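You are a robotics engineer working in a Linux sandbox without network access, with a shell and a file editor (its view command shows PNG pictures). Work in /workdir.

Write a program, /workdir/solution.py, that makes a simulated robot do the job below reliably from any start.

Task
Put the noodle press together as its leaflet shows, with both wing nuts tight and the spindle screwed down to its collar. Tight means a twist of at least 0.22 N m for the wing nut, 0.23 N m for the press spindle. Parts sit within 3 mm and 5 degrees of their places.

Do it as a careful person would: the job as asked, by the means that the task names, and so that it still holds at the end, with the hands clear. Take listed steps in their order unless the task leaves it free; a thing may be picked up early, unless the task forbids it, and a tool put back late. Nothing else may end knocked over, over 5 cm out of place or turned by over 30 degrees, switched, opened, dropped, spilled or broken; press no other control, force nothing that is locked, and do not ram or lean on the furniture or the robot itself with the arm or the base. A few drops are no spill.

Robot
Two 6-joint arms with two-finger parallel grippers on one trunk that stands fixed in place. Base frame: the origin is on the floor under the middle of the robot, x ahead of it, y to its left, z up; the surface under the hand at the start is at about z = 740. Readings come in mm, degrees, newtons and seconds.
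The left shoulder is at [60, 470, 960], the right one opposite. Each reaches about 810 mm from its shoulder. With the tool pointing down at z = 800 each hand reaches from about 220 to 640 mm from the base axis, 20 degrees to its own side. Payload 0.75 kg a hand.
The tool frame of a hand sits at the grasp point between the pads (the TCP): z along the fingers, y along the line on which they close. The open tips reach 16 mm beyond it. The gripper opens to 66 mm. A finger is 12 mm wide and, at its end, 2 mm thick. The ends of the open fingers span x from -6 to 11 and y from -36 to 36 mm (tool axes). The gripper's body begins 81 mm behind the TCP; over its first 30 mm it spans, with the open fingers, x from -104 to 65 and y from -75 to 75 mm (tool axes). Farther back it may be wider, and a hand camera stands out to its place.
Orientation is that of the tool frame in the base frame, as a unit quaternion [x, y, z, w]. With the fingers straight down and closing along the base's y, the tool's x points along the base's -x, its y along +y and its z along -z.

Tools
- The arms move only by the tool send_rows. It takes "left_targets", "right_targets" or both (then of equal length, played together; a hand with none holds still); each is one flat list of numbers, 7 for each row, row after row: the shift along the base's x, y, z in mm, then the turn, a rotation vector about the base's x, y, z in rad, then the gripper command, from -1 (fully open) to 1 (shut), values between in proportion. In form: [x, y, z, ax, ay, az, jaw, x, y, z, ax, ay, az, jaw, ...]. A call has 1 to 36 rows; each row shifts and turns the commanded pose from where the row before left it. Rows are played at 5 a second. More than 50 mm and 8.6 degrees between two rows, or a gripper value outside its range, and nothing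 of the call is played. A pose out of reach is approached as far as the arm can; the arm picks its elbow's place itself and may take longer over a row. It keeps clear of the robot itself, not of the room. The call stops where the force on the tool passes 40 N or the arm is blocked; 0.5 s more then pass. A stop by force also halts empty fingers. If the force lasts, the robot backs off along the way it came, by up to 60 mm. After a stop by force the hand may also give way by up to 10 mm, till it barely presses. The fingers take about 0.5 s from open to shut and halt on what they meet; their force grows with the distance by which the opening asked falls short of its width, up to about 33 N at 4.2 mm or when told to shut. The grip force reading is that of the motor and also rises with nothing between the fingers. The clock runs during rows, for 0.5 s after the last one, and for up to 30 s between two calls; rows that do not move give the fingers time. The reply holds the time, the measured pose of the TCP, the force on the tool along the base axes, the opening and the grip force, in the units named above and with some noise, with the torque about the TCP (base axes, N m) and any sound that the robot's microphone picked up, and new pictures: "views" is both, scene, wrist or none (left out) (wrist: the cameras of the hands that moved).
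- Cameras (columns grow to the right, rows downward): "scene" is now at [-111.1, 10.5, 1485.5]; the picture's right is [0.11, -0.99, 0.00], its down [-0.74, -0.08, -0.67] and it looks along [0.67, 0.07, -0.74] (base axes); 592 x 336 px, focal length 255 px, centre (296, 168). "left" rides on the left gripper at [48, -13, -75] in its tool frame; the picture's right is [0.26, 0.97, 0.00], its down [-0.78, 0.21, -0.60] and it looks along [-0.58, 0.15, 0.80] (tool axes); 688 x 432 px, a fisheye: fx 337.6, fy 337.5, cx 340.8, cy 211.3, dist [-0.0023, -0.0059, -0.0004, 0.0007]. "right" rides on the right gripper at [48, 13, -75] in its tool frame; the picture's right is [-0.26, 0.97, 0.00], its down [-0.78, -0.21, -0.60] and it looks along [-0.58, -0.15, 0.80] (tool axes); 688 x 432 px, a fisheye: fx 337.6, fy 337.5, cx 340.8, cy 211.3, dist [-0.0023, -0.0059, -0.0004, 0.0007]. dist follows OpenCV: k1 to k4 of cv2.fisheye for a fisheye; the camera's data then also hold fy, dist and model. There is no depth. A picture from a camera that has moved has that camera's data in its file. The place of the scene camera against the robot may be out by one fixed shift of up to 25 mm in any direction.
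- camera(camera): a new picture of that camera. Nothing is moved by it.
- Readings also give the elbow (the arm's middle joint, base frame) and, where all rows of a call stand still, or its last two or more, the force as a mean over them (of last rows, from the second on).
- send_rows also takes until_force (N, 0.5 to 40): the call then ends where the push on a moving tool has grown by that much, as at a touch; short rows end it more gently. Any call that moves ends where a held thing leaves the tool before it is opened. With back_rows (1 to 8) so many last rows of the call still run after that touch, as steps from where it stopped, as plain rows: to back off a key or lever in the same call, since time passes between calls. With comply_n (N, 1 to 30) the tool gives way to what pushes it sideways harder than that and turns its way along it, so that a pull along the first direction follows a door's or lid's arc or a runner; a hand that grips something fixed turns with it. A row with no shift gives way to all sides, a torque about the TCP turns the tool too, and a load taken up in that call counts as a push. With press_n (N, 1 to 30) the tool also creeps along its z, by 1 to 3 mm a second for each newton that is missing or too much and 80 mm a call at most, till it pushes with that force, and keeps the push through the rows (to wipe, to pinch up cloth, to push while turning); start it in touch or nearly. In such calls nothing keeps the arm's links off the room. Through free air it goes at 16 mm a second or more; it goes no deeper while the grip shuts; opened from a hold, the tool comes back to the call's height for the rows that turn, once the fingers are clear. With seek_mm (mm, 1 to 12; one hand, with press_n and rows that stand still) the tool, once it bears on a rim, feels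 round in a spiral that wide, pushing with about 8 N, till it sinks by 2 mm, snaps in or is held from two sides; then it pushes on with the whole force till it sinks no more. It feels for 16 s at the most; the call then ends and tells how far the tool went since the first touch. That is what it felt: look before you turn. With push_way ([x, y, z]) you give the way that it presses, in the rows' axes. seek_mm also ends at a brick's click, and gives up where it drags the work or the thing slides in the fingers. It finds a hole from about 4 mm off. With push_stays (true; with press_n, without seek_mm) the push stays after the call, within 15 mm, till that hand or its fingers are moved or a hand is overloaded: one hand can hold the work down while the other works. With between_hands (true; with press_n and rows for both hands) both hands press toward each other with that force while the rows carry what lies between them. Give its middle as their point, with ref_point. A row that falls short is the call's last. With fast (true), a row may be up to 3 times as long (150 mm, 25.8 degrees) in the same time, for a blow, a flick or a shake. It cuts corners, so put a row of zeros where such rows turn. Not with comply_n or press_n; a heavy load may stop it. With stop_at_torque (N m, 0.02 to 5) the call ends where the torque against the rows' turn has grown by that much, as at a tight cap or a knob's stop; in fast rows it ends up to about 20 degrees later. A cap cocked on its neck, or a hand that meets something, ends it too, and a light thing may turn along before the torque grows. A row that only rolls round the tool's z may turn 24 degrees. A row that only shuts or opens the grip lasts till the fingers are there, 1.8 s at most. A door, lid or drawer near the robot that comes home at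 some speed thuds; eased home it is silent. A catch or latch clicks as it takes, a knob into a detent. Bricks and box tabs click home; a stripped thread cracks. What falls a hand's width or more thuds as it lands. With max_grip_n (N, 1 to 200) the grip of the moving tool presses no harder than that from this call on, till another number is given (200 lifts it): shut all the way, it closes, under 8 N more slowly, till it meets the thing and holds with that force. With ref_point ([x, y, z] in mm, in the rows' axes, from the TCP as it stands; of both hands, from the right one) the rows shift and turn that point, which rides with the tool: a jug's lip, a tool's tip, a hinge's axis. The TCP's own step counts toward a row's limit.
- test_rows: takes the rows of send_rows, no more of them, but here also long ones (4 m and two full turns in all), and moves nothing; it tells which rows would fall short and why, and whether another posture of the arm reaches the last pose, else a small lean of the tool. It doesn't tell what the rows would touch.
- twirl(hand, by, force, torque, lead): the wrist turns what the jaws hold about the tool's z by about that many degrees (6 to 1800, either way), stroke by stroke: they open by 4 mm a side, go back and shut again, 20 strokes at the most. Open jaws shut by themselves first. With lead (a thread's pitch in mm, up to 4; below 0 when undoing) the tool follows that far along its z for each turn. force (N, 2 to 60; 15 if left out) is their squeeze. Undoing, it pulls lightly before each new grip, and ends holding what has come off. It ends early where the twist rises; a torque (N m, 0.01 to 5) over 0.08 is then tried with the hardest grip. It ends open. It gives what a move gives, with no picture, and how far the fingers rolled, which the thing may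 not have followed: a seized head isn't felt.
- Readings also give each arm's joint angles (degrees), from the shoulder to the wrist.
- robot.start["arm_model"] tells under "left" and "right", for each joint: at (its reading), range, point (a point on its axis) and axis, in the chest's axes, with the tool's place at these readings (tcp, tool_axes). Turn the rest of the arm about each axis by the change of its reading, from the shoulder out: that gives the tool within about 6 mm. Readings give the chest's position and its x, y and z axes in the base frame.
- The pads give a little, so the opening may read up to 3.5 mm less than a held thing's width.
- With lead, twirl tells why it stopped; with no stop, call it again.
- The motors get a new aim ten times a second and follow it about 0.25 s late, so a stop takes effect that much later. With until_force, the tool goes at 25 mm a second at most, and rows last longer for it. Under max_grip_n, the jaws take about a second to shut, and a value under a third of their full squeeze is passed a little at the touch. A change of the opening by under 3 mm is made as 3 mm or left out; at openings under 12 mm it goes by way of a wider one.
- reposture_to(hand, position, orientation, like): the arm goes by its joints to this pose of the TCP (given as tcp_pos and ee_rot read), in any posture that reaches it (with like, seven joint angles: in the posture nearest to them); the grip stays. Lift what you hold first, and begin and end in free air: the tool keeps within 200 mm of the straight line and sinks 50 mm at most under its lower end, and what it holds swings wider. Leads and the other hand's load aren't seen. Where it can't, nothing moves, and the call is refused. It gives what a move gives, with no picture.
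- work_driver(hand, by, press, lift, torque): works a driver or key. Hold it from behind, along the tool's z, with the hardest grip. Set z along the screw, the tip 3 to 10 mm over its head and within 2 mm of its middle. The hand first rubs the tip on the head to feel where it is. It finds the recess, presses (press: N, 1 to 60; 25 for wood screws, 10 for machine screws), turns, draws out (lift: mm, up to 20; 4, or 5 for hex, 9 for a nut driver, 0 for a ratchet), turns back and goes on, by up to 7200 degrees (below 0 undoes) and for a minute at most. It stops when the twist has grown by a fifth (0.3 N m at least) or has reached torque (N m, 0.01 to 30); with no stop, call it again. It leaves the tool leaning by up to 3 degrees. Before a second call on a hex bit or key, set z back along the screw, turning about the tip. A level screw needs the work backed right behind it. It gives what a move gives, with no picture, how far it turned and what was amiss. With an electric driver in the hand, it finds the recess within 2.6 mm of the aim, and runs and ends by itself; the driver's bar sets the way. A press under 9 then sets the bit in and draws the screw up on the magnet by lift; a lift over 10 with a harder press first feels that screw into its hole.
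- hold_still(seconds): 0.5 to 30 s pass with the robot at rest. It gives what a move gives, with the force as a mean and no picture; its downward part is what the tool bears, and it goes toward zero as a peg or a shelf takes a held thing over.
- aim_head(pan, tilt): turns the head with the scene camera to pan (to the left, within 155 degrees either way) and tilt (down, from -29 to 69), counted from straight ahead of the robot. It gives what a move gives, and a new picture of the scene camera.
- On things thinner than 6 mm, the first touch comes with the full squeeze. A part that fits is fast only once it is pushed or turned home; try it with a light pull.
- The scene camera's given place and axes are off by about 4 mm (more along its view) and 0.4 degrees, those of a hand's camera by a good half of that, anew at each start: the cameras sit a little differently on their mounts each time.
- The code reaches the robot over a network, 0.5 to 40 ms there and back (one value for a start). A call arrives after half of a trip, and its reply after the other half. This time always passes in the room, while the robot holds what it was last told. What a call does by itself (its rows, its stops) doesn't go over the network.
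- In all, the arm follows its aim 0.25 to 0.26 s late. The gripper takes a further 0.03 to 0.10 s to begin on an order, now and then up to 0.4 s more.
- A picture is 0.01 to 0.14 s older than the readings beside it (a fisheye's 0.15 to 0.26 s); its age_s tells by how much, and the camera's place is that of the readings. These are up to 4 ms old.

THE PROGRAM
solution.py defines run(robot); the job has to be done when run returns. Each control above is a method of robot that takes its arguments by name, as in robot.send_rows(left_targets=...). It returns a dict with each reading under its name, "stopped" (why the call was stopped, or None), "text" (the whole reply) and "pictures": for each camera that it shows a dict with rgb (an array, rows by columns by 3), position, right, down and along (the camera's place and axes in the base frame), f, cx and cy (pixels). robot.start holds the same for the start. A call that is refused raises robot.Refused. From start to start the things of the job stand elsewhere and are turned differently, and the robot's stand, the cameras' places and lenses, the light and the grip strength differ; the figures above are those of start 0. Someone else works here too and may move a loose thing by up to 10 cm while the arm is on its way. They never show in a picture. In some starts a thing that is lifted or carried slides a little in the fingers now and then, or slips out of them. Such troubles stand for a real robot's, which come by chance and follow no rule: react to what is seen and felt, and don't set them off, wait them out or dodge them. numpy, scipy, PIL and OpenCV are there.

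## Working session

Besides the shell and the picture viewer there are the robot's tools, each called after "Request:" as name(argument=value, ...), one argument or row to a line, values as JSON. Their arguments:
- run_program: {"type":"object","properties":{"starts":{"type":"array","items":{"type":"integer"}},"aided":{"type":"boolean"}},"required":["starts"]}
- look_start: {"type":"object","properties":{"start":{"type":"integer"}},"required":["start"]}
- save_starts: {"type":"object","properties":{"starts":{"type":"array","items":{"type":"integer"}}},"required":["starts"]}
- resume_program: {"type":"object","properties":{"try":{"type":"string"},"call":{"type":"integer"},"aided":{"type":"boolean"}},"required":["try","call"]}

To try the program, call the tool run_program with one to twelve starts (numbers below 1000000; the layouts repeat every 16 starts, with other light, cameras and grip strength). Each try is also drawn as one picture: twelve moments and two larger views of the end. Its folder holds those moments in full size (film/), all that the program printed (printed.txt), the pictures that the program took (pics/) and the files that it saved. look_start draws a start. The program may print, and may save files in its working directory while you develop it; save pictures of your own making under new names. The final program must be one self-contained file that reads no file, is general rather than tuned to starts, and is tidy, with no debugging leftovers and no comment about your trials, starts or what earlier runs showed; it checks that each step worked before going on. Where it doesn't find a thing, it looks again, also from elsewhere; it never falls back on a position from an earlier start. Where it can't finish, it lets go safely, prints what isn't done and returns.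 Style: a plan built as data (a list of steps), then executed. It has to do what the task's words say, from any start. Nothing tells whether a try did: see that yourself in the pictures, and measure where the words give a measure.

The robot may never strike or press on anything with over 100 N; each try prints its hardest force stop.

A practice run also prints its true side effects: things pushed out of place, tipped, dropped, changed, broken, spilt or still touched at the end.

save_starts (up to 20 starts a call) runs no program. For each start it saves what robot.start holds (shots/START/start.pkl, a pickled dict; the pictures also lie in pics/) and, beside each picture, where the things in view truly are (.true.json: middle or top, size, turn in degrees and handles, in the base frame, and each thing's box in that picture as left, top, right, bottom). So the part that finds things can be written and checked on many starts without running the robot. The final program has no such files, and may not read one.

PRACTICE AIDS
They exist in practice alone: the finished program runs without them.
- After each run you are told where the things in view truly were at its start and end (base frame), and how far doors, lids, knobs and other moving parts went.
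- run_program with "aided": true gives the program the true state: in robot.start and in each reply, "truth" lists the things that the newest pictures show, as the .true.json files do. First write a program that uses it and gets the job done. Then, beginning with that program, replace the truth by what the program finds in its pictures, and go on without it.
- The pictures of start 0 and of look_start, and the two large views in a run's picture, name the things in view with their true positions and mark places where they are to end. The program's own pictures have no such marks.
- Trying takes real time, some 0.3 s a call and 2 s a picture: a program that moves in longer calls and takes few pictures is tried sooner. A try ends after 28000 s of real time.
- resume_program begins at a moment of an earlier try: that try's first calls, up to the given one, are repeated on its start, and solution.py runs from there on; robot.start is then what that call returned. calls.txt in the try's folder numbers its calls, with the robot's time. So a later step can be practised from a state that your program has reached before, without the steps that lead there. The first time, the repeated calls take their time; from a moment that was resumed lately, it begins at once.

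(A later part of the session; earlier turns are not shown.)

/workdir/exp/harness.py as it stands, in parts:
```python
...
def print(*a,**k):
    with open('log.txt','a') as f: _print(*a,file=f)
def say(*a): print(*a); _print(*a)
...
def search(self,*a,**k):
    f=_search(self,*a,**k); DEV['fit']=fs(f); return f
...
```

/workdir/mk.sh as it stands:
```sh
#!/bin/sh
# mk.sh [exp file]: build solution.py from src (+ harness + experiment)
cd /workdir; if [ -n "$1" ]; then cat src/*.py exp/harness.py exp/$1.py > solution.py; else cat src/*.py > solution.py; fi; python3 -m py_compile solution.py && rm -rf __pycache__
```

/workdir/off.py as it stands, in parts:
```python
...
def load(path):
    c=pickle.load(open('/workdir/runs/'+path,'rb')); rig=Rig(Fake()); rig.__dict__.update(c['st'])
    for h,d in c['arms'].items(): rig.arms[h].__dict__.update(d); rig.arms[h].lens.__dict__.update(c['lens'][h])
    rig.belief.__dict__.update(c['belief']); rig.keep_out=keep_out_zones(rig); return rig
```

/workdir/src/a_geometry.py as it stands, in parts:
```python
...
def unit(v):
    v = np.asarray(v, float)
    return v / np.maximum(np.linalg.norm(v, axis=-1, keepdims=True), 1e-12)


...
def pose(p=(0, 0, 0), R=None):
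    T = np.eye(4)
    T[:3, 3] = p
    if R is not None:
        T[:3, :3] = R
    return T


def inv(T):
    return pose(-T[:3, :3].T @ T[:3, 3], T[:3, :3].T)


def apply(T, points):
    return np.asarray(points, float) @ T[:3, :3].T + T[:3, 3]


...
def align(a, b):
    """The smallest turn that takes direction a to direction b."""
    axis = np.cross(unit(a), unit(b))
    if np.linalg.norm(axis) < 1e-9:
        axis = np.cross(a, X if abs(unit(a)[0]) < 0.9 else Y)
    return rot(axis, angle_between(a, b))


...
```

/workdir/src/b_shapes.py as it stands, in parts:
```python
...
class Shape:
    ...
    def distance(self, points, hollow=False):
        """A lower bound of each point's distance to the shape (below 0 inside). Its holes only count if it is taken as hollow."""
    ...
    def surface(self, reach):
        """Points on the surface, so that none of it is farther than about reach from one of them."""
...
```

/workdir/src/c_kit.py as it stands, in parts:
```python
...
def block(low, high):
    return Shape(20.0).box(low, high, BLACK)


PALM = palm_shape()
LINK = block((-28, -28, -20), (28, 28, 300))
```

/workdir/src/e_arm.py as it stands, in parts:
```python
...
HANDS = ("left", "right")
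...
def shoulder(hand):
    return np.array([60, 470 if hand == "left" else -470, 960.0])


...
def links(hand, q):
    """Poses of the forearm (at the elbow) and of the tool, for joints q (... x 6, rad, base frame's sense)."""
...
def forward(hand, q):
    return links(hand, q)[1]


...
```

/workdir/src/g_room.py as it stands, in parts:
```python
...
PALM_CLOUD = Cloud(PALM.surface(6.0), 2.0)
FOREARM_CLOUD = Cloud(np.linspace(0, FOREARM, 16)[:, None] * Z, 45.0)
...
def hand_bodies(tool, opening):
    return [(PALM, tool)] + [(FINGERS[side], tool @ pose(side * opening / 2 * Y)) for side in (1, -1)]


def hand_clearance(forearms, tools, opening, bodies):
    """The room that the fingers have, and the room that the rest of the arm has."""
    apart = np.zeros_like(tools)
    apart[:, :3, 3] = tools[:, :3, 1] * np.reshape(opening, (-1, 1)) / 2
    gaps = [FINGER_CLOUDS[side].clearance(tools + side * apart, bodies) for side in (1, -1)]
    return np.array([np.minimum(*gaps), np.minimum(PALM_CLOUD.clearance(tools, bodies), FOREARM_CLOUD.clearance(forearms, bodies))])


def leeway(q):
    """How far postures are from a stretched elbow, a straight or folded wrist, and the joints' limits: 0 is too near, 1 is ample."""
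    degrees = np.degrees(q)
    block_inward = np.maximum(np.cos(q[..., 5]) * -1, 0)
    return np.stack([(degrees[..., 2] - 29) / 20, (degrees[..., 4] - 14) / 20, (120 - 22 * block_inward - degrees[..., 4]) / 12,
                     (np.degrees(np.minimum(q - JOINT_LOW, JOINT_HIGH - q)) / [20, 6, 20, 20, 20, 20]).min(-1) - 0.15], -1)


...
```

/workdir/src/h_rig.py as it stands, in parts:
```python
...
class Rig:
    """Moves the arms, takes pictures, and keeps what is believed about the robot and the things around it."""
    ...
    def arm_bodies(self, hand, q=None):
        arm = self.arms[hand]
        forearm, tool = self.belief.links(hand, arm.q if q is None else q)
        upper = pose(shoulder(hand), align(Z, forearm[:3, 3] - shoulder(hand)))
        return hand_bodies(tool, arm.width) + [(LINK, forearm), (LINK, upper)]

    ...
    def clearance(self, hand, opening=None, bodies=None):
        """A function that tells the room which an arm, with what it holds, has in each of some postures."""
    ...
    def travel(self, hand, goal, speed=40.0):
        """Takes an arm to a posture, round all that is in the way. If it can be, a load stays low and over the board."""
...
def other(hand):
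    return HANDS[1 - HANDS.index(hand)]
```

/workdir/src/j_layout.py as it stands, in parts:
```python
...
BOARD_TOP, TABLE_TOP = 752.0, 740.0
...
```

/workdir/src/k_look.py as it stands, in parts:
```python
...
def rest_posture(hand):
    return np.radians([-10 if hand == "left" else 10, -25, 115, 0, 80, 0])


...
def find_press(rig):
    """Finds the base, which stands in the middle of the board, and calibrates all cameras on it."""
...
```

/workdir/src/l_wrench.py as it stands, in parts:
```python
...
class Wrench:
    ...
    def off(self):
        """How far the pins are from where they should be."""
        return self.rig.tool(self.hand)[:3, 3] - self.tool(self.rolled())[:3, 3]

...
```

Request:
run_program(
  starts=[3,12,19,28],
  aided=true,
)

```text
start 3: the program ran to its end; ended at 787 s after 172 calls; force stops 0; side effects: none; picture: runs/064_start3/film.png
truly, at the start (base frame, mm): cradle plate middle [276.0, 287.0, 759.0], turned -110.0 degrees; noodle die middle [256.0, -68.0, 764.0], turned 1.0 degrees; press barrel middle [443.0, 227.0, 789.0], turned -15.0 degrees; piston middle [438.0, 337.0, 781.0], turned 103.0 degrees; spacer sleeve middle [477.0, -207.0, 807.0], turned -90.0 degrees; spacer sleeve middle [477.0, -257.0, 807.0], turned -90.0 degrees; cross bar middle [375.0, 318.0, 760.0], turned 86.0 degrees; wing nut middle [221.0, 31.0, 748.0], turned -109.0 degrees; wing nut middle [394.0, -243.0, 761.0], turned -118.0 degrees; press spindle middle [477.0, -315.0, 803.0], turned 0.0 degrees; press base middle [407.0, -10.0, 857.0], turned -90.0 degrees; noodle press board middle [407.0, -10.0, 746.0], turned -90.0 degrees; drying stand middle [477.0, -265.0, 775.0], turned -90.0 degrees; noodle press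 leaflet middle [722.0, -21.0, 873.0], turned -91.0 degrees
truly, at the end (base frame, mm): cradle plate middle [276.0, 287.0, 759.0], turned -110.0 degrees; noodle die middle [256.0, -68.0, 764.0], turned 1.0 degrees; press barrel middle [443.0, 227.0, 789.0], turned -15.0 degrees; piston middle [438.0, 337.0, 781.0], turned 103.0 degrees; spacer sleeve middle [477.0, -207.0, 807.0], turned -90.0 degrees; spacer sleeve middle [477.0, -257.0, 807.0], turned -90.0 degrees; cross bar middle [375.0, 318.0, 760.0], turned 86.0 degrees; wing nut middle [221.0, 31.0, 748.0], turned -109.0 degrees; wing nut middle [394.0, -243.0, 761.0], turned -118.0 degrees; press spindle middle [477.0, -315.0, 803.0], turned 0.0 degrees; press base middle [407.0, -10.0, 857.0], turned -90.0 degrees; noodle press board middle [407.0, -10.0, 746.0], turned -90.0 degrees; drying stand middle [477.0, -265.0, 775.0], turned -90.0 degrees; noodle press leaflet middle [722.0, -21.0, 873.0], turned -91.0 degrees; staff t-shirt middle [574.0, 522.0, 784.0], its own corners (two of the hem, then the upper outer ends) [[480.0, 514.0, 744.0], [585.0, 541.0, 742.0], [494.0, 393.0, 752.0], [504.0, 582.0, 741.0]], the middle of its top edge [685.0, 490.0, 745.0], 12% lying open
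right [ 36. -42.  75.  50.  79.  36.] tcp [  78. -271. 1437.] wrist [  64. -467. 1474.] None ["row 5: the arm can't take that pose from this posture; short by 3.0 mm and 2.0 degrees)"]
right [-11. -82.  85.  38.  91. -64.] tcp [ -28. -328. 1350.] wrist [-205. -420. 1362.] None ["row 30: the arm would meet the robot's body; short by 6.0 mm and 1.0 degrees)"]
right 68 moves
left 75 moves
real 549 s, cpu 8, calls 172, 183 MB

start 12: the program ran to its end; ended at 785 s after 173 calls; force stops 0; side effects: none; picture: runs/064_start12/film.png
truly, at the start (base frame, mm): cradle plate middle [292.0, 240.0, 759.0], turned -90.0 degrees; noodle die middle [539.0, 111.0, 764.0], turned -5.0 degrees; press barrel middle [452.0, 218.0, 789.0], turned 53.0 degrees; piston middle [437.0, 424.0, 760.0], turned -4.0 degrees; spacer sleeve middle [477.0, -207.0, 807.0], turned -90.0 degrees; spacer sleeve middle [477.0, -257.0, 807.0], turned -90.0 degrees; cross bar middle [477.0, 291.0, 760.0], turned -1.0 degrees; wing nut middle [364.0, -188.0, 761.0], turned -166.0 degrees; wing nut middle [313.0, -94.0, 761.0], turned -64.0 degrees; press spindle middle [477.0, -315.0, 803.0], turned 0.0 degrees; press base middle [407.0, -10.0, 857.0], turned -90.0 degrees; noodle press board middle [407.0, -10.0, 746.0], turned -90.0 degrees; drying stand middle [477.0, -265.0, 775.0], turned -90.0 degrees; noodle press leaflet middle [732.0, -23.0, 873.0], turned -87.0 degrees
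truly, at the end (base frame, mm): cradle plate middle [292.0, 240.0, 759.0], turned -90.0 degrees; noodle die middle [539.0, 111.0, 764.0], turned -5.0 degrees; press barrel middle [452.0, 218.0, 789.0], turned 53.0 degrees; piston middle [437.0, 424.0, 760.0], turned -4.0 degrees; spacer sleeve middle [477.0, -207.0, 807.0], turned -90.0 degrees; spacer sleeve middle [477.0, -257.0, 807.0], turned -90.0 degrees; cross bar middle [477.0, 291.0, 760.0], turned -1.0 degrees; wing nut middle [364.0, -188.0, 761.0], turned -166.0 degrees; wing nut middle [313.0, -94.0, 761.0], turned -64.0 degrees; press spindle middle [477.0, -315.0, 803.0], turned 0.0 degrees; press base middle [407.0, -10.0, 857.0], turned -90.0 degrees; noodle press board middle [407.0, -10.0, 746.0], turned -90.0 degrees; drying stand middle [477.0, -265.0, 775.0], turned -90.0 degrees; noodle press leaflet middle [732.0, -23.0, 873.0], turned -87.0 degrees; staff t-shirt middle [574.0, 522.0, 784.0], its own corners (two of the hem, then the upper outer ends) [[480.0, 514.0, 744.0], [585.0, 541.0, 742.0], [494.0, 393.0, 752.0], [504.0, 582.0, 741.0]], the middle of its top edge [685.0, 490.0, 745.0], 12% lying open
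right 67 moves
left 79 moves
real 545 s, cpu 5, calls 173, 183 MB

start 19: the program ran to its end; ended at 780 s after 170 calls; force stops 0; side effects: none; picture: runs/064_start19/film.png
truly, at the start (base frame, mm): cradle plate middle [276.0, 287.0, 759.0], turned -110.0 degrees; noodle die middle [256.0, -68.0, 764.0], turned 1.0 degrees; press barrel middle [443.0, 227.0, 789.0], turned -14.0 degrees; piston middle [438.0, 337.0, 781.0], turned 103.0 degrees; spacer sleeve middle [477.0, -207.0, 807.0], turned -90.0 degrees; spacer sleeve middle [477.0, -257.0, 807.0], turned -90.0 degrees; cross bar middle [375.0, 318.0, 760.0], turned 86.0 degrees; wing nut middle [221.0, 31.0, 748.0], turned -109.0 degrees; wing nut middle [394.0, -243.0, 761.0], turned -118.0 degrees; press spindle middle [477.0, -315.0, 803.0], turned 0.0 degrees; press base middle [407.0, -10.0, 857.0], turned -90.0 degrees; noodle press board middle [407.0, -10.0, 746.0], turned -90.0 degrees; drying stand middle [477.0, -265.0, 775.0], turned -90.0 degrees; staff t-shirt middle [574.0, 523.0, 784.0], its own corners (two of the hem, then the upper outer ends) [[480.0, 514.0, 744.0], [584.0, 542.0, 742.0], [493.0, 393.0, 752.0], [504.0, 582.0, 741.0]], the middle of its top edge [685.0, 490.0, 745.0], 12% lying open; noodle press leaflet middle [722.0, -20.0, 873.0], turned -91.0 degrees
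truly, at the end (base frame, mm): cradle plate middle [276.0, 287.0, 759.0], turned -110.0 degrees; noodle die middle [256.0, -68.0, 764.0], turned 1.0 degrees; press barrel middle [443.0, 227.0, 789.0], turned -14.0 degrees; piston middle [438.0, 337.0, 781.0], turned 103.0 degrees; spacer sleeve middle [477.0, -207.0, 807.0], turned -90.0 degrees; spacer sleeve middle [477.0, -257.0, 807.0], turned -90.0 degrees; cross bar middle [375.0, 318.0, 760.0], turned 86.0 degrees; wing nut middle [221.0, 31.0, 748.0], turned -109.0 degrees; wing nut middle [394.0, -243.0, 761.0], turned -118.0 degrees; press spindle middle [477.0, -315.0, 803.0], turned 0.0 degrees; press base middle [407.0, -10.0, 857.0], turned -90.0 degrees; noodle press board middle [407.0, -10.0, 746.0], turned -90.0 degrees; drying stand middle [477.0, -265.0, 775.0], turned -90.0 degrees; noodle press leaflet middle [722.0, -20.0, 873.0], turned -91.0 degrees
right [ 29. -81. 104. -14.  99. -58.] tcp [  82. -512. 1237.] wrist [ -84. -550. 1342.] None ["row 13: the arm would meet the robot's body; short by 21.0 mm and 1.0 degrees)"]
right 62 moves
left [-121.    1.   57. -108.   29.   32.] tcp [-248.  128. 1536.] wrist [-102.  195. 1418.] None ["row 21: the arm would meet the robot's body; short by 17.0 mm and 6.0 degrees)"]
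left [-72. -49.  89.  -7. 108. -50.] tcp [  72.  360. 1262.] wrist [  61.  466. 1431.] None ["row 15: the arm can't take that pose from this posture; short by 28.0 mm and 4.0 degrees)"]
left [-109.   34.   69.   -3.   56.  -75.] tcp [-140.  -76.  922.] wrist [-109.  -10. 1109.] None ["row 28: the arm would meet the robot's body; short by 20.0 mm and 4.0 degrees)"]
left [-93.  48.  53.  86. 101.   1.] tcp [ 232.  -58. 1052.] wrist [  35.  -87. 1058.] None ['row 2: the arm would meet the other arm; short by 11.0 mm and 4.0 degrees)']
left [-93.  48.  53.  86. 101.   1.] tcp [ 232.  -58. 1052.] wrist [  35.  -87. 1058.] None ['row 1: the arm would meet the other arm; short by 9.0 mm and 2.0 degrees)']
left [-93.  48.  53.  86. 101.   1.] tcp [ 232.  -58. 1052.] wrist [  35.  -87. 1058.] None ['row 1: the arm would meet the other arm; short by 19.0 mm and 4.0 degrees)']
left [-93.  48.  53.  86. 101.   1.] tcp [ 232.  -58. 1052.] wrist [  35.  -87. 1058.] None ['row 1: the arm would meet the other arm; short by 8.0 mm and 1.0 degrees)']
left 67 moves
left [-93.  48.  53.  86. 101.   1.] tcp [ 232.  -58. 1052.] wrist [  35.  -87. 1058.] None ['row 1: the arm would meet the other arm; short by 12.0 mm and 3.0 degrees)']
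left [-93.  48.  53.  86. 101.   1.] tcp [ 232.  -58. 1052.] wrist [  35.  -87. 1058.] None ['row 1: the arm would meet the other arm; short by 11.0 mm and 3.0 degrees)']
left [-93.  48.  53.  86. 101.   1.] tcp [ 232.  -58. 1052.] wrist [  35.  -87. 1058.] None ['row 1: the arm would meet the other arm; short by 12.0 mm and 3.0 degrees)']
real 551 s, cpu 16, calls 170, 183 MB

start 28: the program ran to its end; ended at 794 s after 167 calls; force stops 0; side effects: none; picture: runs/064_start28/film.png
truly, at the start (base frame, mm): cradle plate middle [292.0, 240.0, 759.0], turned -90.0 degrees; noodle die middle [539.0, 111.0, 764.0], turned -5.0 degrees; press barrel middle [452.0, 218.0, 789.0], turned 53.0 degrees; piston middle [437.0, 424.0, 760.0], turned -4.0 degrees; spacer sleeve middle [477.0, -207.0, 807.0], turned -90.0 degrees; spacer sleeve middle [477.0, -257.0, 807.0], turned -90.0 degrees; cross bar middle [477.0, 291.0, 760.0], turned -1.0 degrees; wing nut middle [364.0, -188.0, 761.0], turned -166.0 degrees; wing nut middle [313.0, -94.0, 761.0], turned -64.0 degrees; press spindle middle [477.0, -315.0, 803.0], turned 0.0 degrees; press base middle [407.0, -10.0, 857.0], turned -90.0 degrees; noodle press board middle [407.0, -10.0, 746.0], turned -90.0 degrees; drying stand middle [477.0, -265.0, 775.0], turned -90.0 degrees; noodle press leaflet middle [732.0, -23.0, 873.0], turned -87.0 degrees
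truly, at the end (base frame, mm): cradle plate middle [292.0, 240.0, 759.0], turned -90.0 degrees; noodle die middle [539.0, 111.0, 764.0], turned -5.0 degrees; press barrel middle [452.0, 218.0, 789.0], turned 53.0 degrees; piston middle [437.0, 424.0, 760.0], turned -4.0 degrees; spacer sleeve middle [477.0, -207.0, 807.0], turned -90.0 degrees; spacer sleeve middle [477.0, -257.0, 807.0], turned -90.0 degrees; cross bar middle [477.0, 291.0, 760.0], turned -1.0 degrees; wing nut middle [364.0, -188.0, 761.0], turned -166.0 degrees; wing nut middle [313.0, -94.0, 761.0], turned -64.0 degrees; press spindle middle [477.0, -315.0, 803.0], turned 0.0 degrees; press base middle [407.0, -10.0, 857.0], turned -90.0 degrees; noodle press board middle [407.0, -10.0, 746.0], turned -90.0 degrees; drying stand middle [477.0, -265.0, 775.0], turned -90.0 degrees; noodle press leaflet middle [732.0, -23.0, 873.0], turned -87.0 degrees; staff t-shirt middle [574.0, 522.0, 784.0], its own corners (two of the hem, then the upper outer ends) [[480.0, 514.0, 744.0], [585.0, 541.0, 742.0], [494.0, 393.0, 752.0], [504.0, 582.0, 741.0]], the middle of its top edge [685.0, 490.0, 745.0], 12% lying open
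right [  30.  -80.   38.  -28.  110. -117.] tcp [-174. -707. 1353.] wrist [-363. -715. 1290.] None ["row 22: the arm would meet the robot's body; short by 5.0 mm and 1.0 degrees)"]
right [  10.  -34.   55.  -11.  103. -110.] tcp [ 212. -482. 1414.] wrist [  45. -473. 1522.] None ["row 12: the arm can't take that pose from this posture; short by 4.0 mm and 0.0 degrees)"]
right [ 11. -29.  50.  -8.  86. -58.] tcp [ 269. -459. 1473.] wrist [  78. -467. 1531.] None ["row 18: the arm can't take that pose from this posture; short by 17.0 mm and 1.0 degrees)"]
right [-15. -41.  71. -24.  73. -34.] tcp [ 211. -592. 1450.] wrist [  58. -469. 1486.] None ["row 4: the arm can't take that pose from this posture; short by 10.0 mm and 1.0 degrees)"]
right [ 113.   43.   54. -125.  102.    1.] tcp [   4.   68. 1219.] wrist [-154.   32. 1103.] None ["row 7: the arm would meet the robot's body; short by 33.0 mm and 3.0 degrees)"]
right [ 34. -35.  61. -19.  54.  25.] tcp [ 255. -404. 1548.] wrist [  68. -464. 1510.] None ["row 8: the arm can't take that pose from this posture; short by 19.0 mm and 3.0 degrees)"]
right [114.  46.  48. -85.  93.  55.] tcp [  19.  111. 1084.] wrist [-167.   39. 1102.] None ["row 13: the arm would meet the robot's body; short by 8.0 mm and 5.0 degrees)"]
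right 56 moves
left [-88. -36.  63. 136. 119. -34.] tcp [ 178.  623. 1475.] wrist [  60.  464. 1504.] None ["row 19: the arm can't take that pose from this posture; short by 6.0 mm and 1.0 degrees)"]
left [-108.   21.   64.   -3.   77.  -18.] tcp [-112.  -23. 1050.] wrist [ -85.   30. 1240.] None ["row 19: the arm would meet the robot's body; short by 37.0 mm and 4.0 degrees)"]
left 71 moves
real 548 s, cpu 8, calls 167, 183 MB
```

```bash
cd /workdir && cp old/solution_final2.py solution.py && cat src/c_kit.py src/b_shapes.py dev.py off.py
```

```text
# ------------------------------------------------------------------- the kit
# Each thing's origin is the middle of its underside (the board's: of its top); long things lie along y.
ROD = 70.0  # how far the rods stand from the middle of the base


def base_shape():
    shape = Shape(2.0)
    shape.box((-60, -105, 0), (60, 105, 18.4), RED, 3.3)
    for y in (ROD, -ROD):
        shape.drum(10.8, 24.4, 75, RED, (0, y), rings=(False, True), weight=0.6)
        shape.ring((0, y), 18.4, 15.8, weight=0.6)
        shape.drum(3.8, 75, 210, GREY, (0, y), rings=(False, True))
    return shape


def nut_shape():
    shape = Shape(0.7).drum(9, 0.5, 12.25, YELLOW, bore=(5.1, 0.5, 12.25))
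    outline = np.array([(8.7, 3.6), (19.75, 9.5), (19.75, 22), (12, 22), (8.7, 15)])
    for side in (1, -1):
        faces = [np.c_[side * outline[:, 0], np.full(5, y), outline[:, 1]] for y in (2, -2)]
        shape.hull(np.vstack(faces), YELLOW)
        for face in faces:
            for a, b in zip(face, face[1:]):
                shape.line(a, b)
        for a, b in zip(faces[0][1:4], faces[1][1:4]):
            shape.line(a, b)
    return shape


def stand_shape(loaded):
    shape = Shape(2.0).box((-35, -75, 0), (35, 75, 10), YELLOW, 2).drum(17.8, 10, 46, YELLOW, (0, -50), (7, 10, 46), weight=0.3)
    if loaded:
        shape.drum(10.3, 46.8, 53, GREY, (0, -50), weight=0.3).box((-34, -58, 74.5), (34, -42, 92), YELLOW, 5, weight=0.3)
        for y in (8, 58):
            shape.drum(10.7, 10, 100, BLACK, (0, y))
    return shape


KIT = {
    "base": base_shape(),
    "board": Shape(5.0).box((-170, -370, -12), (170, 370, 0), GREY, 4, weight=0.5),
    "stand": stand_shape(loaded=False),
    "rack": stand_shape(loaded=True),  # the stand, with the sleeves and the spindle on it
    "cradle": Shape().box((-31, -88, 0), (31, 88, 14), GREY, holes=[(0, ROD, 4.6), (0, -ROD, 4.6), (0, 0, 24.3)]),
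    "die": Shape().drum(22.5, 0, 8, YELLOW, rings=(True, False)).drum(29, 8, 24, YELLOW, bore=(25.4, 10.5, 24)),
    "barrel": Shape().drum(24.4, 0, 75, GREY, bore=(21.8, 0, 75)),
    "piston": Shape().drum(20.4, 0, 57.5, WHITE),
    "sleeve": Shape().drum(10.7, 0, 90, BLACK, bore=(5.1, 0, 90)),
    "bar": Shape().box((-16, -88, 0), (16, 88, 16), RED, holes=[(0, ROD, 4.5), (0, -ROD, 4.5), (0, 0, 6)]),
    "nut": nut_shape(),
    "spindle": Shape().box((-8, -34, 64.5), (8, 34, 82), YELLOW, 5).drum(10.3, 36.8, 43, GREY).drum(5.4, 0, 64.5, GREY, rings=(True, False)),
}


def kind_of(name):
    return name.split()[0]


def shape_of(name):
    return KIT[kind_of(name)]


def finger_shape(side):
    """A finger, with the inner edge of its tip in the plane y = 0 of the tool frame."""
    shape, mirror = Shape(0.5), np.array([1, side, 1])
    tip = np.array([(-1.34, 0, 16.3), (8.35, 0, 16.4), (8.35, 2.3, 16.4), (-1.34, 2.3, 16.3)]) * mirror
    knuckle = np.array([(-21.5, 5.6, -39), (19.7, 5.6, -39), (19.7, 25.6, -39), (-21.5, 22, -39)]) * mirror
    shape.hull(np.vstack([tip, knuckle]), BLACK)
    shape.hull(np.array([(x, y, z) for x in (-22, 25) for y, z in ((4, -39), (30, -39), (0, -81), (35, -81))]) * mirror, BLACK)
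    shape.line(tip[0], tip[1], margin=1.5)
    for corner, share in ((0, 0.83), (2, 0.48)):
        shape.line(tip[corner], tip[corner] + share * (knuckle[corner] - tip[corner]), margin=1.5)
    return shape


FINGERS = {side: finger_shape(side) for side in (1, -1)}


def palm_shape():
    """The gripper's body in the tool frame: rail, motor, the tall block on its back, and the camera."""
    shape = Shape(4.0)
    for low, high in (((-28, -75, -115), (25, 75, -81)), ((-30, -32, -220), (28, 32, -115)),
                      ((-60, -15, -135), (-28, 15, -108)), ((25, -21, -100), (62, 21, -70))):
        shape.box(low, high, BLACK)
    shape.hull(np.array([(x, y, z) for x, z in ((-104, -86), (-55, -108), (-55, -135), (-104, -135)) for y in (-23, 23)]), BLACK)
    return shape


def block(low, high):
    return Shape(20.0).box(low, high, BLACK)


PALM = palm_shape()
LINK = block((-28, -28, -20), (28, 28, 300))


# -------------------------------------------------------------------- shapes
NOTHING, GREY, RED, YELLOW, BLACK, WHITE = range(6)
SKIN = 0.15  # solids are this much smaller than their edges, so that an edge doesn't hide itself


def cylinder_span(o, d, centre, radius, z0, z1):
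    """Where rays o + t d enter and leave a cylinder along z."""
    ox, oy = o[0] - centre[0], o[1] - centre[1]
    a = d[:, 0] ** 2 + d[:, 1] ** 2 + 1e-12
    b = (ox * d[:, 0] + oy * d[:, 1]) / a
    square = b * b - (ox * ox + oy * oy - radius * radius) / a
    half = np.sqrt(np.maximum(square, 0))
    dz = np.where(np.abs(d[:, 2]) < 1e-9, 1e-9, d[:, 2])
    ta, tb = (z0 - o[2]) / dz, (z1 - o[2]) / dz
    enter = np.maximum(-b - half, np.minimum(ta, tb))
    leave = np.minimum(-b + half, np.maximum(ta, tb))
    return enter, np.where(square > 0, leave, -np.inf)


def planes_span(o, d, normals, offsets):
    """Where rays o + t d enter and leave the convex solid normals . p <= offsets."""
    speed = d @ normals.T
    speed = np.where(np.abs(speed) < 1e-9, 1e-9, speed)
    t = (offsets - normals @ o) / speed
    return np.where(speed < 0, t, -np.inf).max(1), np.where(speed > 0, t, np.inf).min(1)


class Shape:
    """A rigid thing: edge samples to match in pictures, and solids for hiding and for collisions."""

    def __init__(self, spacing=1.0):
        self.spacing = spacing
        self.samples = np.zeros((0, 15))  # point, tangent, length, radius, two face normals, weight
        self.solids = []
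        self.corners = np.zeros((0, 3))

    def _add(self, points, tangents, length, radius=0, faces=(0,) * 6, weight=1.0):
        block = np.zeros((len(points), 15))
        block[:, :3], block[:, 3:6], block[:, 6], block[:, 7] = points, tangents, length, radius
        block[:, 8:14], block[:, 14] = faces, weight
        self.samples = np.vstack([self.samples, block])

    def line(self, a, b, radius=0, faces=(0,) * 6, margin=0.6, **how):
        """A straight edge or, with a radius, the two outlines of a rod."""
        a, b = np.array(a, float), np.array(b, float)
        length = np.linalg.norm(b - a)
        n = max(2, int(length / self.spacing))
        points = a + np.linspace(margin, length - margin, n)[:, None] * unit(b - a)
        for side in ([1, -1] if radius else [0]):
            self._add(points, unit(b - a), length / n, side * radius, faces, **how)

    def ring(self, centre, z, radius, **how):
        n = max(24, int(2 * np.pi * radius / min(self.spacing, 1.0)))
        c, s = np.cos(np.arange(n) * 2 * np.pi / n), np.sin(np.arange(n) * 2 * np.pi / n)
        self._add(np.c_[centre[0] + radius * c, centre[1] + radius * s, np.full(n, z)],
                  np.c_[-s, c, 0 * c], 2 * np.pi * radius / n, **how)
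        return self

    def _solid(self, kind, data, holes, colour, corners):
        self.solids.append((kind, data, holes, colour))
        self.corners = np.vstack([self.corners, corners])
        self.centre = (self.corners.min(0) + self.corners.max(0)) / 2
        self.radius = np.linalg.norm(self.corners - self.centre, axis=1).max()
        self.colour = self.solids[0][3]
        return self

    def drum(self, radius, z0, z1, colour, centre=(0, 0), bore=None, rings=(True, True), **how):
        """A cylinder along z; bore is (radius, from, to)."""
        self.line((*centre, z0), (*centre, z1), radius, **how)
        for z, shown in zip((z0, z1), rings):
            if shown:
                self.ring(centre, z, radius, **how)
        holes = []
        if bore:
            holes = [(centre, bore[0], bore[1] - 5 * (bore[1] <= z0), bore[2] + 5 * (bore[2] >= z1))]
            for z in bore[1:]:
                self.ring(centre, z, bore[0], **how)
        corners = [(centre[0] + radius * np.cos(a), centre[1] + radius * np.sin(a), z)
                   for a in np.arange(8) * np.pi / 4 for z in (z0, z1)]
        return self._solid("drum", (centre, radius, z0, z1), holes, colour, corners)

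    def box(self, low, high, colour, rounding=0, holes=(), **how):
        """A box; holes are (x, y, radius) and go through it along z."""
        ends = np.array([low, high], float)
        normals, offsets = [*np.eye(3), *-np.eye(3)], [*ends[1], *-ends[0]]
        for k in range(3):
            i, j = (k + 1) % 3, (k + 2) % 3
            for si in (0, 1):
                for sj in (0, 1):
                    ni, nj = np.eye(3)[i] * (2 * si - 1), np.eye(3)[j] * (2 * sj - 1)
                    edge = np.zeros((2, 3))
                    edge[:, i], edge[:, j], edge[:, k] = ends[si, i], ends[sj, j], ends[:, k]
                    self.line(*(edge - rounding * (ni + nj)), rounding, (*ni, *nj), 0.6 + rounding, **how)
                    if rounding:
                        normals.append(unit(ni + nj))
                        offsets.append(normals[-1] @ edge[0] - 0.6 * rounding)
        for x, y, radius in holes:
            for z in ends[:, 2]:
                self.ring((x, y), z, radius, weight=2.0)
        holes = [((x, y), radius, low[2] - 5, high[2] + 5) for x, y, radius in holes]
        corners = [(x, y, z) for x in ends[:, 0] for y in ends[:, 1] for z in ends[:, 2]]
        return self._solid("planes", (np.array(normals), np.array(offsets)), holes, colour, corners)

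    def hull(self, points, colour):
        """A convex solid round the points, without edges."""
        planes = np.unique(ConvexHull(points).equations.round(6), axis=0)
        return self._solid("planes", (planes[:, :3], -planes[:, 3]), [], colour, points)

    def cast(self, o, d, grow=0.0):
        """Distance to, and colour of, the first solid along each of the rays from o."""
        depth, colour = np.full(len(d), np.inf), np.zeros(len(d), int)
        along = d @ (self.centre - o)
        near = np.flatnonzero(np.sum((self.centre - o) ** 2) - np.maximum(along, 0) ** 2 < (self.radius + grow + 2) ** 2)
        if not len(near):
            return depth, colour
        d, grow = d[near], grow - SKIN
        for kind, data, holes, its_colour in self.solids:
            if kind == "drum":
                enter, leave = cylinder_span(o, d, data[0], data[1] + grow, data[2] - grow, data[3] + grow)
            else:
                enter, leave = planes_span(o, d, data[0], data[1] + grow)
            for centre, radius, z0, z1 in holes:
                h0, h1 = cylinder_span(o, d, centre, max(radius - grow, 0), z0 + grow, z1 - grow)
                enter = np.where((h0 <= enter) & (enter < h1), h1, enter)
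            hit = (enter < leave) & (enter > 0) & (enter < depth[near])
            depth[near[hit]], colour[near[hit]] = enter[hit], its_colour
        return depth, colour

    def distance(self, points, hollow=False):
        """A lower bound of each point's distance to the shape (below 0 inside). Its holes only count if it is taken as hollow."""
        best = np.full(len(points), np.inf)
        for kind, data, holes, _ in self.solids:
            if kind == "drum":
                out = np.hypot(points[:, 0] - data[0][0], points[:, 1] - data[0][1]) - data[1]
                up = np.maximum(data[2] - points[:, 2], points[:, 2] - data[3])
                gap = np.where((out > 0) & (up > 0), np.hypot(out, up), np.maximum(out, up))
            else:
                gap = (points @ data[0].T - data[1]).max(1)
            for centre, radius, bottom, _ in holes if hollow else ():
                gap = np.maximum(gap, np.minimum(radius - np.linalg.norm(points[:, :2] - centre, axis=1), points[:, 2] - bottom))
            best = np.minimum(best, gap)
        return best

    @cached_property
    def inner(self):
        """Points strewn all through its material."""
        points = np.random.default_rng(0).uniform(self.corners.min(0), self.corners.max(0), (12000, 3))
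        return points[self.distance(points, hollow=True) < 0]

    def surface(self, reach):
        """Points on the surface, so that none of it is farther than about reach from one of them."""
        low, high = self.corners.min(0), self.corners.max(0)
        grid = np.meshgrid(*(np.arange(a - reach, b + reach, reach / 2.5) for a, b in zip(low, high)))
        points = np.stack(grid, -1).reshape(-1, 3)
        points = points[np.abs(self.distance(points) - reach / 4) < reach / 4]
        for _ in range(4):
            gap = self.distance(points)
            points = points - gap[:, None] * unit(np.array([self.distance(points + 0.01 * a) - gap for a in (X, Y, Z)]).T)
        points = np.vstack([self.corners, points[np.argsort(-np.linalg.norm(points - self.centre, axis=1))]])
        tree, covered, chosen = cKDTree(points), np.zeros(len(points), bool), []
        for k, point in enumerate(points):
            if not covered[k] or k < len(self.corners):
                chosen.append(point)
                covered[tree.query_ball_point(point, reach)] = True
        return np.array(chosen)

    def edges_from(self, eye):
        """The edge samples as seen from a point, hidden ones included."""
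        s = self.samples
        curved = np.flatnonzero(s[:, 7])
        if not len(curved):
            return s
        s = s.copy()
        c = s[curved]
        to_eye = eye - c[:, :3]
        to_eye -= np.sum(to_eye * c[:, 3:6], 1, keepdims=True) * c[:, 3:6]
        lean = np.minimum(np.abs(c[:, 7]) / np.linalg.norm(to_eye, axis=1), 1)[:, None]
        normal = lean * unit(to_eye) + np.sign(c[:, 7:8]) * np.sqrt(1 - lean ** 2) * np.cross(c[:, 3:6], unit(to_eye))
        s[curved, :3] += np.abs(c[:, 7:8]) * normal
        keep = np.ones(len(s), bool)
        keep[curved] = (np.sum(normal * c[:, 8:11], 1) >= 0) & (np.sum(normal * c[:, 11:14], 1) >= 0) & (lean[:, 0] < 1)
        return s[keep]
# dev helpers: load all src modules into one namespace
import glob,pickle,json,sys,os,time
def load(upto='zz'):
    g={}
    for f in sorted(glob.glob('/workdir/src/*.py')):
        if os.path.basename(f)[:len(upto)]<=upto: exec(compile(open(f).read(),f,'exec'),g)
    g['np'].set_printoptions(precision=2,suppress=True,linewidth=180)
    return g
"""offline helper: load src + harness, restore a checkpoint without a robot"""
import glob,pickle,os
G=globals()
exec(''.join(open(f).read() for f in sorted(glob.glob('/workdir/src/*.py')))+open('/workdir/exp/harness.py').read(),G)
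import os
if os.environ.get("V"): print=_print
else:
    _quiet=lambda *a,**k: None if a and isinstance(a[0],str) and a[0].startswith("   ") and not a[0].strip() else _print(*a,**k)
    print=_quiet
class Fake:
    Refused=RuntimeError
    def __init__(s): s.start=pickle.load(open('/workdir/shots/0/start.pkl','rb'))
def load(path):
    c=pickle.load(open('/workdir/runs/'+path,'rb')); rig=Rig(Fake()); rig.__dict__.update(c['st'])
    for h,d in c['arms'].items(): rig.arms[h].__dict__.update(d); rig.arms[h].lens.__dict__.update(c['lens'][h])
    rig.belief.__dict__.update(c['belief']); rig.keep_out=keep_out_zones(rig); return rig
```

```bash
cd /workdir && cat > t42.py <<'E'
exec(open('/workdir/off.py').read())
ROOMY=80
def bodies(hand,q,w=66):
    f,t=links(hand,q); return hand_bodies(t,w)+[(LINK,f),(LINK,pose(shoulder(hand),align(Z,f[:3,3]-shoulder(hand))))]
S=pickle.load(open('runs/064_start19/stops.pkl','rb'))
for h,q,qo,text in S[4:5]:
    print(text)
    f,t=links(h,q[None]); B=bodies(other(h),qo)
    for k,b in enumerate(B):
        print(k,hand_clearance(f,t,66,[b]).ravel(),PALM_CLOUD.clearance(t,[b]),FOREARM_CLOUD.clearance(f,[b]))
    P=apply(t[0],PALM.surface(6.)); To=links(other(h),qo)[1]
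    for b in B[:3]:
        d=b[0].distance(apply(inv(b[1]),P)); print(d.min(),apply(inv(t[0]),P[d.argmin()]),apply(inv(To),P[d.argmin()]))
L=pickle.load(open('runs/064_start19/log.pkl','rb'))
for n,name,a,r in L:
    if 'other arm' in r['text']:
        rows=np.array(a['left_targets']).reshape(-1,7); print(n,len(rows),rows[:2,:6].round(2).tolist(),r['left_tcp_pos'],r['left_contact_force'],r['right_contact_force'],r['right_tcp_pos'])
E
python3 t42.py
```

```text
clock: 769.4
left_tcp_pos: [232.3, -57.6, 1052.3]
left_ee_rot: [0.526, 0.488, 0.576, 0.392]
left_contact_force: [-0.2, -13.6, -1.7]
left_wrist_torque: [-0.03, -0.12, 0.04]
left_gripper_width: 66.0
left_grasp_force: 0.0
left_joint angles: [92.6, 48.3, 0.0, 52.7, -86.2, 100.6, -1.4]
left_elbow: [47.9, 207.1, 1115.0]
left hand out of reach, approached as far as the arm can: row 2 (row 2: the arm would meet the other arm; short by 11.0 mm and 4.0 degrees)
right_tcp_pos: [408.9, -64.6, 1029.4]
right_ee_rot: [0.883, -0.195, 0.421, 0.078]
right_contact_force: [-4.0, -7.5, -1.5]
right_wrist_torque: [0.14, 0.06, 0.01]
right_gripper_width: 66.0
right_grasp_force: 0.2
right_joint angles: [66.1, 32.3, 0.0, 62.7, -50.8, 86.0, -84.9]
right_elbow: [145.1, -277.9, 1181.9]
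left joints allow a turn about the tool's z of: [10.0, 0.0]
chest position: [-0.0, 0.0, 960.0]
chest axes: [[1.0, 0.0, 0.0], [0.0, 1.0, 0.0], [0.0, 0.0, 1.0]]
head pan, tilt: [-0.1, 47.9]
0 [20 55] [55] [80]
1 [65 80] [80] [80]
2 [79 80] [80] [80]
3 [23 39] [39] [80]
4 [80 80] [80] [80]
57.48128504256698 [ 25. -21. -70.] [-142.15   79.18 -192.48]
98.99495678286485 [ -70.26    7.8  -101.15] [-116.65  179.21 -177.7 ]
115.14569840561501 [ 25.  -13.8 -70. ] [-136.05   80.24 -196.15]
164 28 [[-8.9, 1.6, 14.5, -0.01, 0.02, -0.04], [-7.8, 0.2, 7.1, -0.01, 0.03, -0.06]] [232.3, -57.6, 1052.3] [-0.2, -13.6, -1.7] [-4.0, -7.5, -1.5] [408.9, -64.6, 1029.4]
165 2 [[9.0, 0.6, -2.0, -0.01, -0.01, 0.04], [0.0, -0.0, 0.0, 0.0, 0.0, -0.0]] [232.3, -57.6, 1052.3] [-0.6, -13.1, -2.1] [-3.7, -8.3, -1.9] [408.9, -64.6, 1029.4]
166 33 [[-4.4, -7.2, 17.3, -0.05, 0.02, -0.04], [-6.4, -12.9, 2.3, -0.02, 0.01, -0.07]] [232.3, -57.6, 1052.3] [-0.1, -13.6, -0.6] [-4.1, -7.9, -2.0] [408.9, -64.6, 1029.4]
167 2 [[1.1, -1.1, 7.6, -0.01, 0.01, -0.0], [-0.0, -0.0, 0.0, -0.0, -0.0, -0.0]] [232.3, -57.6, 1052.3] [-1.0, -14.1, -1.2] [-4.0, -8.4, -2.3] [408.9, -64.6, 1029.4]
168 32 [[5.0, 0.7, 10.8, -0.03, 0.03, -0.01], [1.7, -1.3, -4.5, -0.02, 0.05, -0.04]] [232.3, -57.6, 1052.3] [-0.7, -13.2, -1.6] [-2.7, -6.9, -2.1] [408.9, -64.6, 1029.4]
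169 32 [[5.0, 0.7, 10.8, -0.03, 0.03, -0.01], [1.7, -1.3, -4.5, -0.02, 0.05, -0.04]] [232.3, -57.6, 1052.3] [-1.2, -13.0, -2.6] [-3.8, -7.8, -2.1] [408.9, -64.6, 1029.4]
170 32 [[5.0, 0.7, 10.8, -0.03, 0.03, -0.01], [1.7, -1.3, -4.5, -0.02, 0.05, -0.04]] [232.3, -57.6, 1052.3] [-0.2, -13.6, -1.3] [-3.7, -7.9, -2.6] [408.9, -64.6, 1029.4]
```

```bash
cd /workdir && cat > exp/stop2.py <<'E'
import re
def main(robot):
    global ROOMY
    rig=Rig(robot); find_press(rig)
    rig.keep_out.append((block((180, -600, 640), (1200, 600, BOARD_TOP + 130)), np.eye(4)))
    rnd=np.random.default_rng(int(abs(robot.start['left_tcp_pos'][0])*10)); data=[]
    def go_(hand,q):
        try: rig.travel(hand,q,48); return True
        except Setback as e: print(e)
    def room(hand,q,B):
        global ROOMY
        ROOMY=200; r=hand_clearance(*links(hand,q),66,B).min(0); ROOMY=15; return r
    def probe(hand,target,n):
        T=rig.arms[hand].asked
        for k in range(n):
            d=unit(unit(target-apply(T,-rnd.uniform(0,250)*Z))+0.35*rnd.normal(size=3))*5
            r=robot.test_rows(**{hand+'_targets':[*d.round(1),0,0,0,-1]*36})
            m=re.search(r'row (\d+): ([^;]*)',r['text'])
            if len(data)<2: print(r['text'][:600])
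            data.append((hand,T,d.round(1),rig.arms[other(hand)].q,r['text']))
    t0=time.time()
    while time.time()-t0<330:
        hand=HANDS[rnd.integers(2)]; o=other(hand); s=1 if hand=='right' else -1; m=np.array([s,1,1,s,1,s])
        for h in (hand,o,hand): go_(h,rest_posture(h))
        qo=np.radians(np.array([-60,25,63,20,76,0])+rnd.normal(size=6)*[8,5,8,30,12,70])*m
        if leeway(qo).min()<0 or rig.clearance(o)(qo[None])[0]<14 or not go_(o,qo): continue
        B=rig.arm_bodies(o); To=forward(o,qo)
        Qs=np.radians(np.array([65,35,70,0,75,0])+rnd.normal(size=(3000,6))*[25,20,30,70,25,90])*m
        Qs=Qs[leeway(Qs).min(1)>0]; Qs=Qs[rig.clearance(hand)(Qs)>14]; r=room(hand,Qs,B); Qs=Qs[(r>55)&(r<90)&(np.abs(Qs[:,0])<1.65)]
        for q in Qs[:3]:
            if go_(hand,q):
                for k in range(6): probe(hand,apply(To,-rnd.uniform(0,220)*Z),1)
                if abs(q[0])>1.35: probe(hand,np.array([-200,0,rnd.uniform(1000,1450)]),3)
    pickle.dump(data,open('probes.pkl','wb')); say(len(data),data[0][-1][:500])
E
./mk.sh stop2
```

```text
(no output)
```

Request:
run_program(
  starts=[6,7,10],
  aided=true,
)

```text
start 6: the program ran to its end; ended at 495 s after 396 calls; force stops 0; side effects: none; picture: runs/065_start6/film.png
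truly, at the start (base frame, mm): cradle plate middle [392.0, 190.0, 759.0], turned -90.0 degrees; noodle die middle [638.0, 237.0, 764.0], turned 146.0 degrees; press barrel middle [524.0, 344.0, 777.0], turned 110.0 degrees; piston middle [562.0, 265.0, 781.0], turned -90.0 degrees; spacer sleeve middle [577.0, -257.0, 807.0], turned -90.0 degrees; spacer sleeve middle [577.0, -307.0, 807.0], turned -90.0 degrees; cross bar middle [482.0, 190.0, 760.0], turned -90.0 degrees; wing nut middle [648.0, -251.0, 761.0], turned 172.0 degrees; press spindle middle [577.0, -365.0, 803.0], turned 0.0 degrees; press base middle [507.0, -60.0, 857.0], turned -90.0 degrees; noodle press board middle [507.0, -60.0, 746.0], turned -90.0 degrees
truly, at the end (base frame, mm): cradle plate middle [392.0, 190.0, 759.0], turned -90.0 degrees; noodle die middle [638.0, 237.0, 764.0], turned 146.0 degrees; press barrel middle [524.0, 344.0, 777.0], turned 110.0 degrees; piston middle [562.0, 265.0, 781.0], turned -90.0 degrees; spacer sleeve middle [577.0, -257.0, 807.0], turned -90.0 degrees; spacer sleeve middle [577.0, -307.0, 807.0], turned -90.0 degrees; cross bar middle [482.0, 190.0, 760.0], turned -90.0 degrees; wing nut middle [674.0, -343.0, 761.0], turned 84.0 degrees; wing nut middle [648.0, -251.0, 761.0], turned 172.0 degrees; press spindle middle [577.0, -365.0, 803.0], turned 0.0 degrees; press base middle [507.0, -60.0, 857.0], turned -90.0 degrees; noodle press board middle [507.0, -60.0, 746.0], turned -90.0 degrees; drying stand middle [577.0, -315.0, 775.0], turned -90.0 degrees; noodle press leaflet middle [808.0, -95.0, 873.0], turned -91.0 degrees
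273 left hand would fall short: row 15, 16, 17, 18, 19, 20, 21, 22, 23, 25, 26, 27, 28, 29, 30, 31, 32, 33, 34, 35, 36 (row 15: the arm is stretched; short by 7.0 mm and 0.0 degrees; no clear posture reaches the last pose from here)
real 349 s, cpu 16, calls 123, 245 MB

start 7: the program ran to its end; ended at 513 s after 416 calls; force stops 0; side effects: none; picture: runs/065_start7/film.png
truly, at the start (base frame, mm): cradle plate middle [392.0, 240.0, 759.0], turned -90.0 degrees; noodle die middle [584.0, 144.0, 764.0], turned 167.0 degrees; press barrel middle [617.0, 234.0, 789.0], turned -153.0 degrees; piston middle [548.0, 274.0, 781.0], turned -177.0 degrees; spacer sleeve middle [577.0, -207.0, 807.0], turned -90.0 degrees; spacer sleeve middle [577.0, -257.0, 807.0], turned -90.0 degrees; cross bar middle [477.0, 216.0, 760.0], turned 82.0 degrees; wing nut middle [666.0, -108.0, 761.0], turned 85.0 degrees; wing nut middle [478.0, -284.0, 761.0], turned 25.0 degrees; press spindle middle [577.0, -315.0, 803.0], turned 0.0 degrees; press base middle [507.0, -10.0, 857.0], turned -90.0 degrees; noodle press board middle [507.0, -10.0, 746.0], turned -90.0 degrees
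truly, at the end (base frame, mm): cradle plate middle [392.0, 240.0, 759.0], turned -90.0 degrees; noodle die middle [584.0, 144.0, 764.0], turned 167.0 degrees; press barrel middle [617.0, 234.0, 789.0], turned -153.0 degrees; piston middle [548.0, 274.0, 781.0], turned -177.0 degrees; spacer sleeve middle [577.0, -207.0, 807.0], turned -90.0 degrees; spacer sleeve middle [577.0, -257.0, 807.0], turned -90.0 degrees; cross bar middle [477.0, 216.0, 760.0], turned 82.0 degrees; wing nut middle [666.0, -108.0, 761.0], turned 85.0 degrees; wing nut middle [478.0, -284.0, 761.0], turned 25.0 degrees; press spindle middle [577.0, -315.0, 803.0], turned 0.0 degrees; press base middle [507.0, -10.0, 857.0], turned -90.0 degrees; noodle press board middle [507.0, -10.0, 746.0], turned -90.0 degrees
297 every row is in reach
real 363 s, cpu 17, calls 119, 264 MB

start 10: the program ran to its end; ended at 516 s after 417 calls; force stops 0; side effects: none; picture: runs/065_start10/film.png
truly, at the start (base frame, mm): cradle plate middle [390.0, 265.0, 759.0], turned -91.0 degrees; noodle die middle [633.0, 8.0, 764.0], turned 62.0 degrees; press barrel middle [622.0, 195.0, 789.0], turned -90.0 degrees; piston middle [507.0, 336.0, 769.0], turned 10.0 degrees; spacer sleeve middle [577.0, -257.0, 807.0], turned -90.0 degrees; spacer sleeve middle [577.0, -307.0, 807.0], turned -90.0 degrees; cross bar middle [482.0, 190.0, 760.0], turned -90.0 degrees; wing nut middle [419.0, -137.0, 761.0], turned -76.0 degrees; wing nut middle [374.0, -289.0, 761.0], turned 121.0 degrees; press spindle middle [577.0, -365.0, 803.0], turned 0.0 degrees; press base middle [507.0, -60.0, 857.0], turned -90.0 degrees; noodle press board middle [507.0, -60.0, 746.0], turned -90.0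 degrees
truly, at the end (base frame, mm): cradle plate middle [390.0, 265.0, 759.0], turned -91.0 degrees; noodle die middle [633.0, 8.0, 764.0], turned 62.0 degrees; press barrel middle [622.0, 195.0, 789.0], turned -90.0 degrees; piston middle [507.0, 336.0, 769.0], turned 10.0 degrees; spacer sleeve middle [577.0, -257.0, 807.0], turned -90.0 degrees; spacer sleeve middle [577.0, -307.0, 807.0], turned -90.0 degrees; cross bar middle [482.0, 190.0, 760.0], turned -90.0 degrees; wing nut middle [419.0, -137.0, 761.0], turned -76.0 degrees; wing nut middle [374.0, -289.0, 761.0], turned 121.0 degrees; press spindle middle [577.0, -365.0, 803.0], turned 0.0 degrees; press base middle [507.0, -60.0, 857.0], turned -90.0 degrees; noodle press board middle [507.0, -60.0, 746.0], turned -90.0 degrees; drying stand middle [577.0, -315.0, 775.0], turned -90.0 degrees
297 right hand would fall short: row 29, 30, 31, 32, 33, 34, 35, 36 (row 29: the arm would meet the other arm; short by 5.0 mm and 0.0 degrees; no clear posture reaches the last pose from here; it does with the tool turned by [10.0, -11.0, -1.0] degrees about the base axes)
real 361 s, cpu 17, calls 120, 255 MB
```

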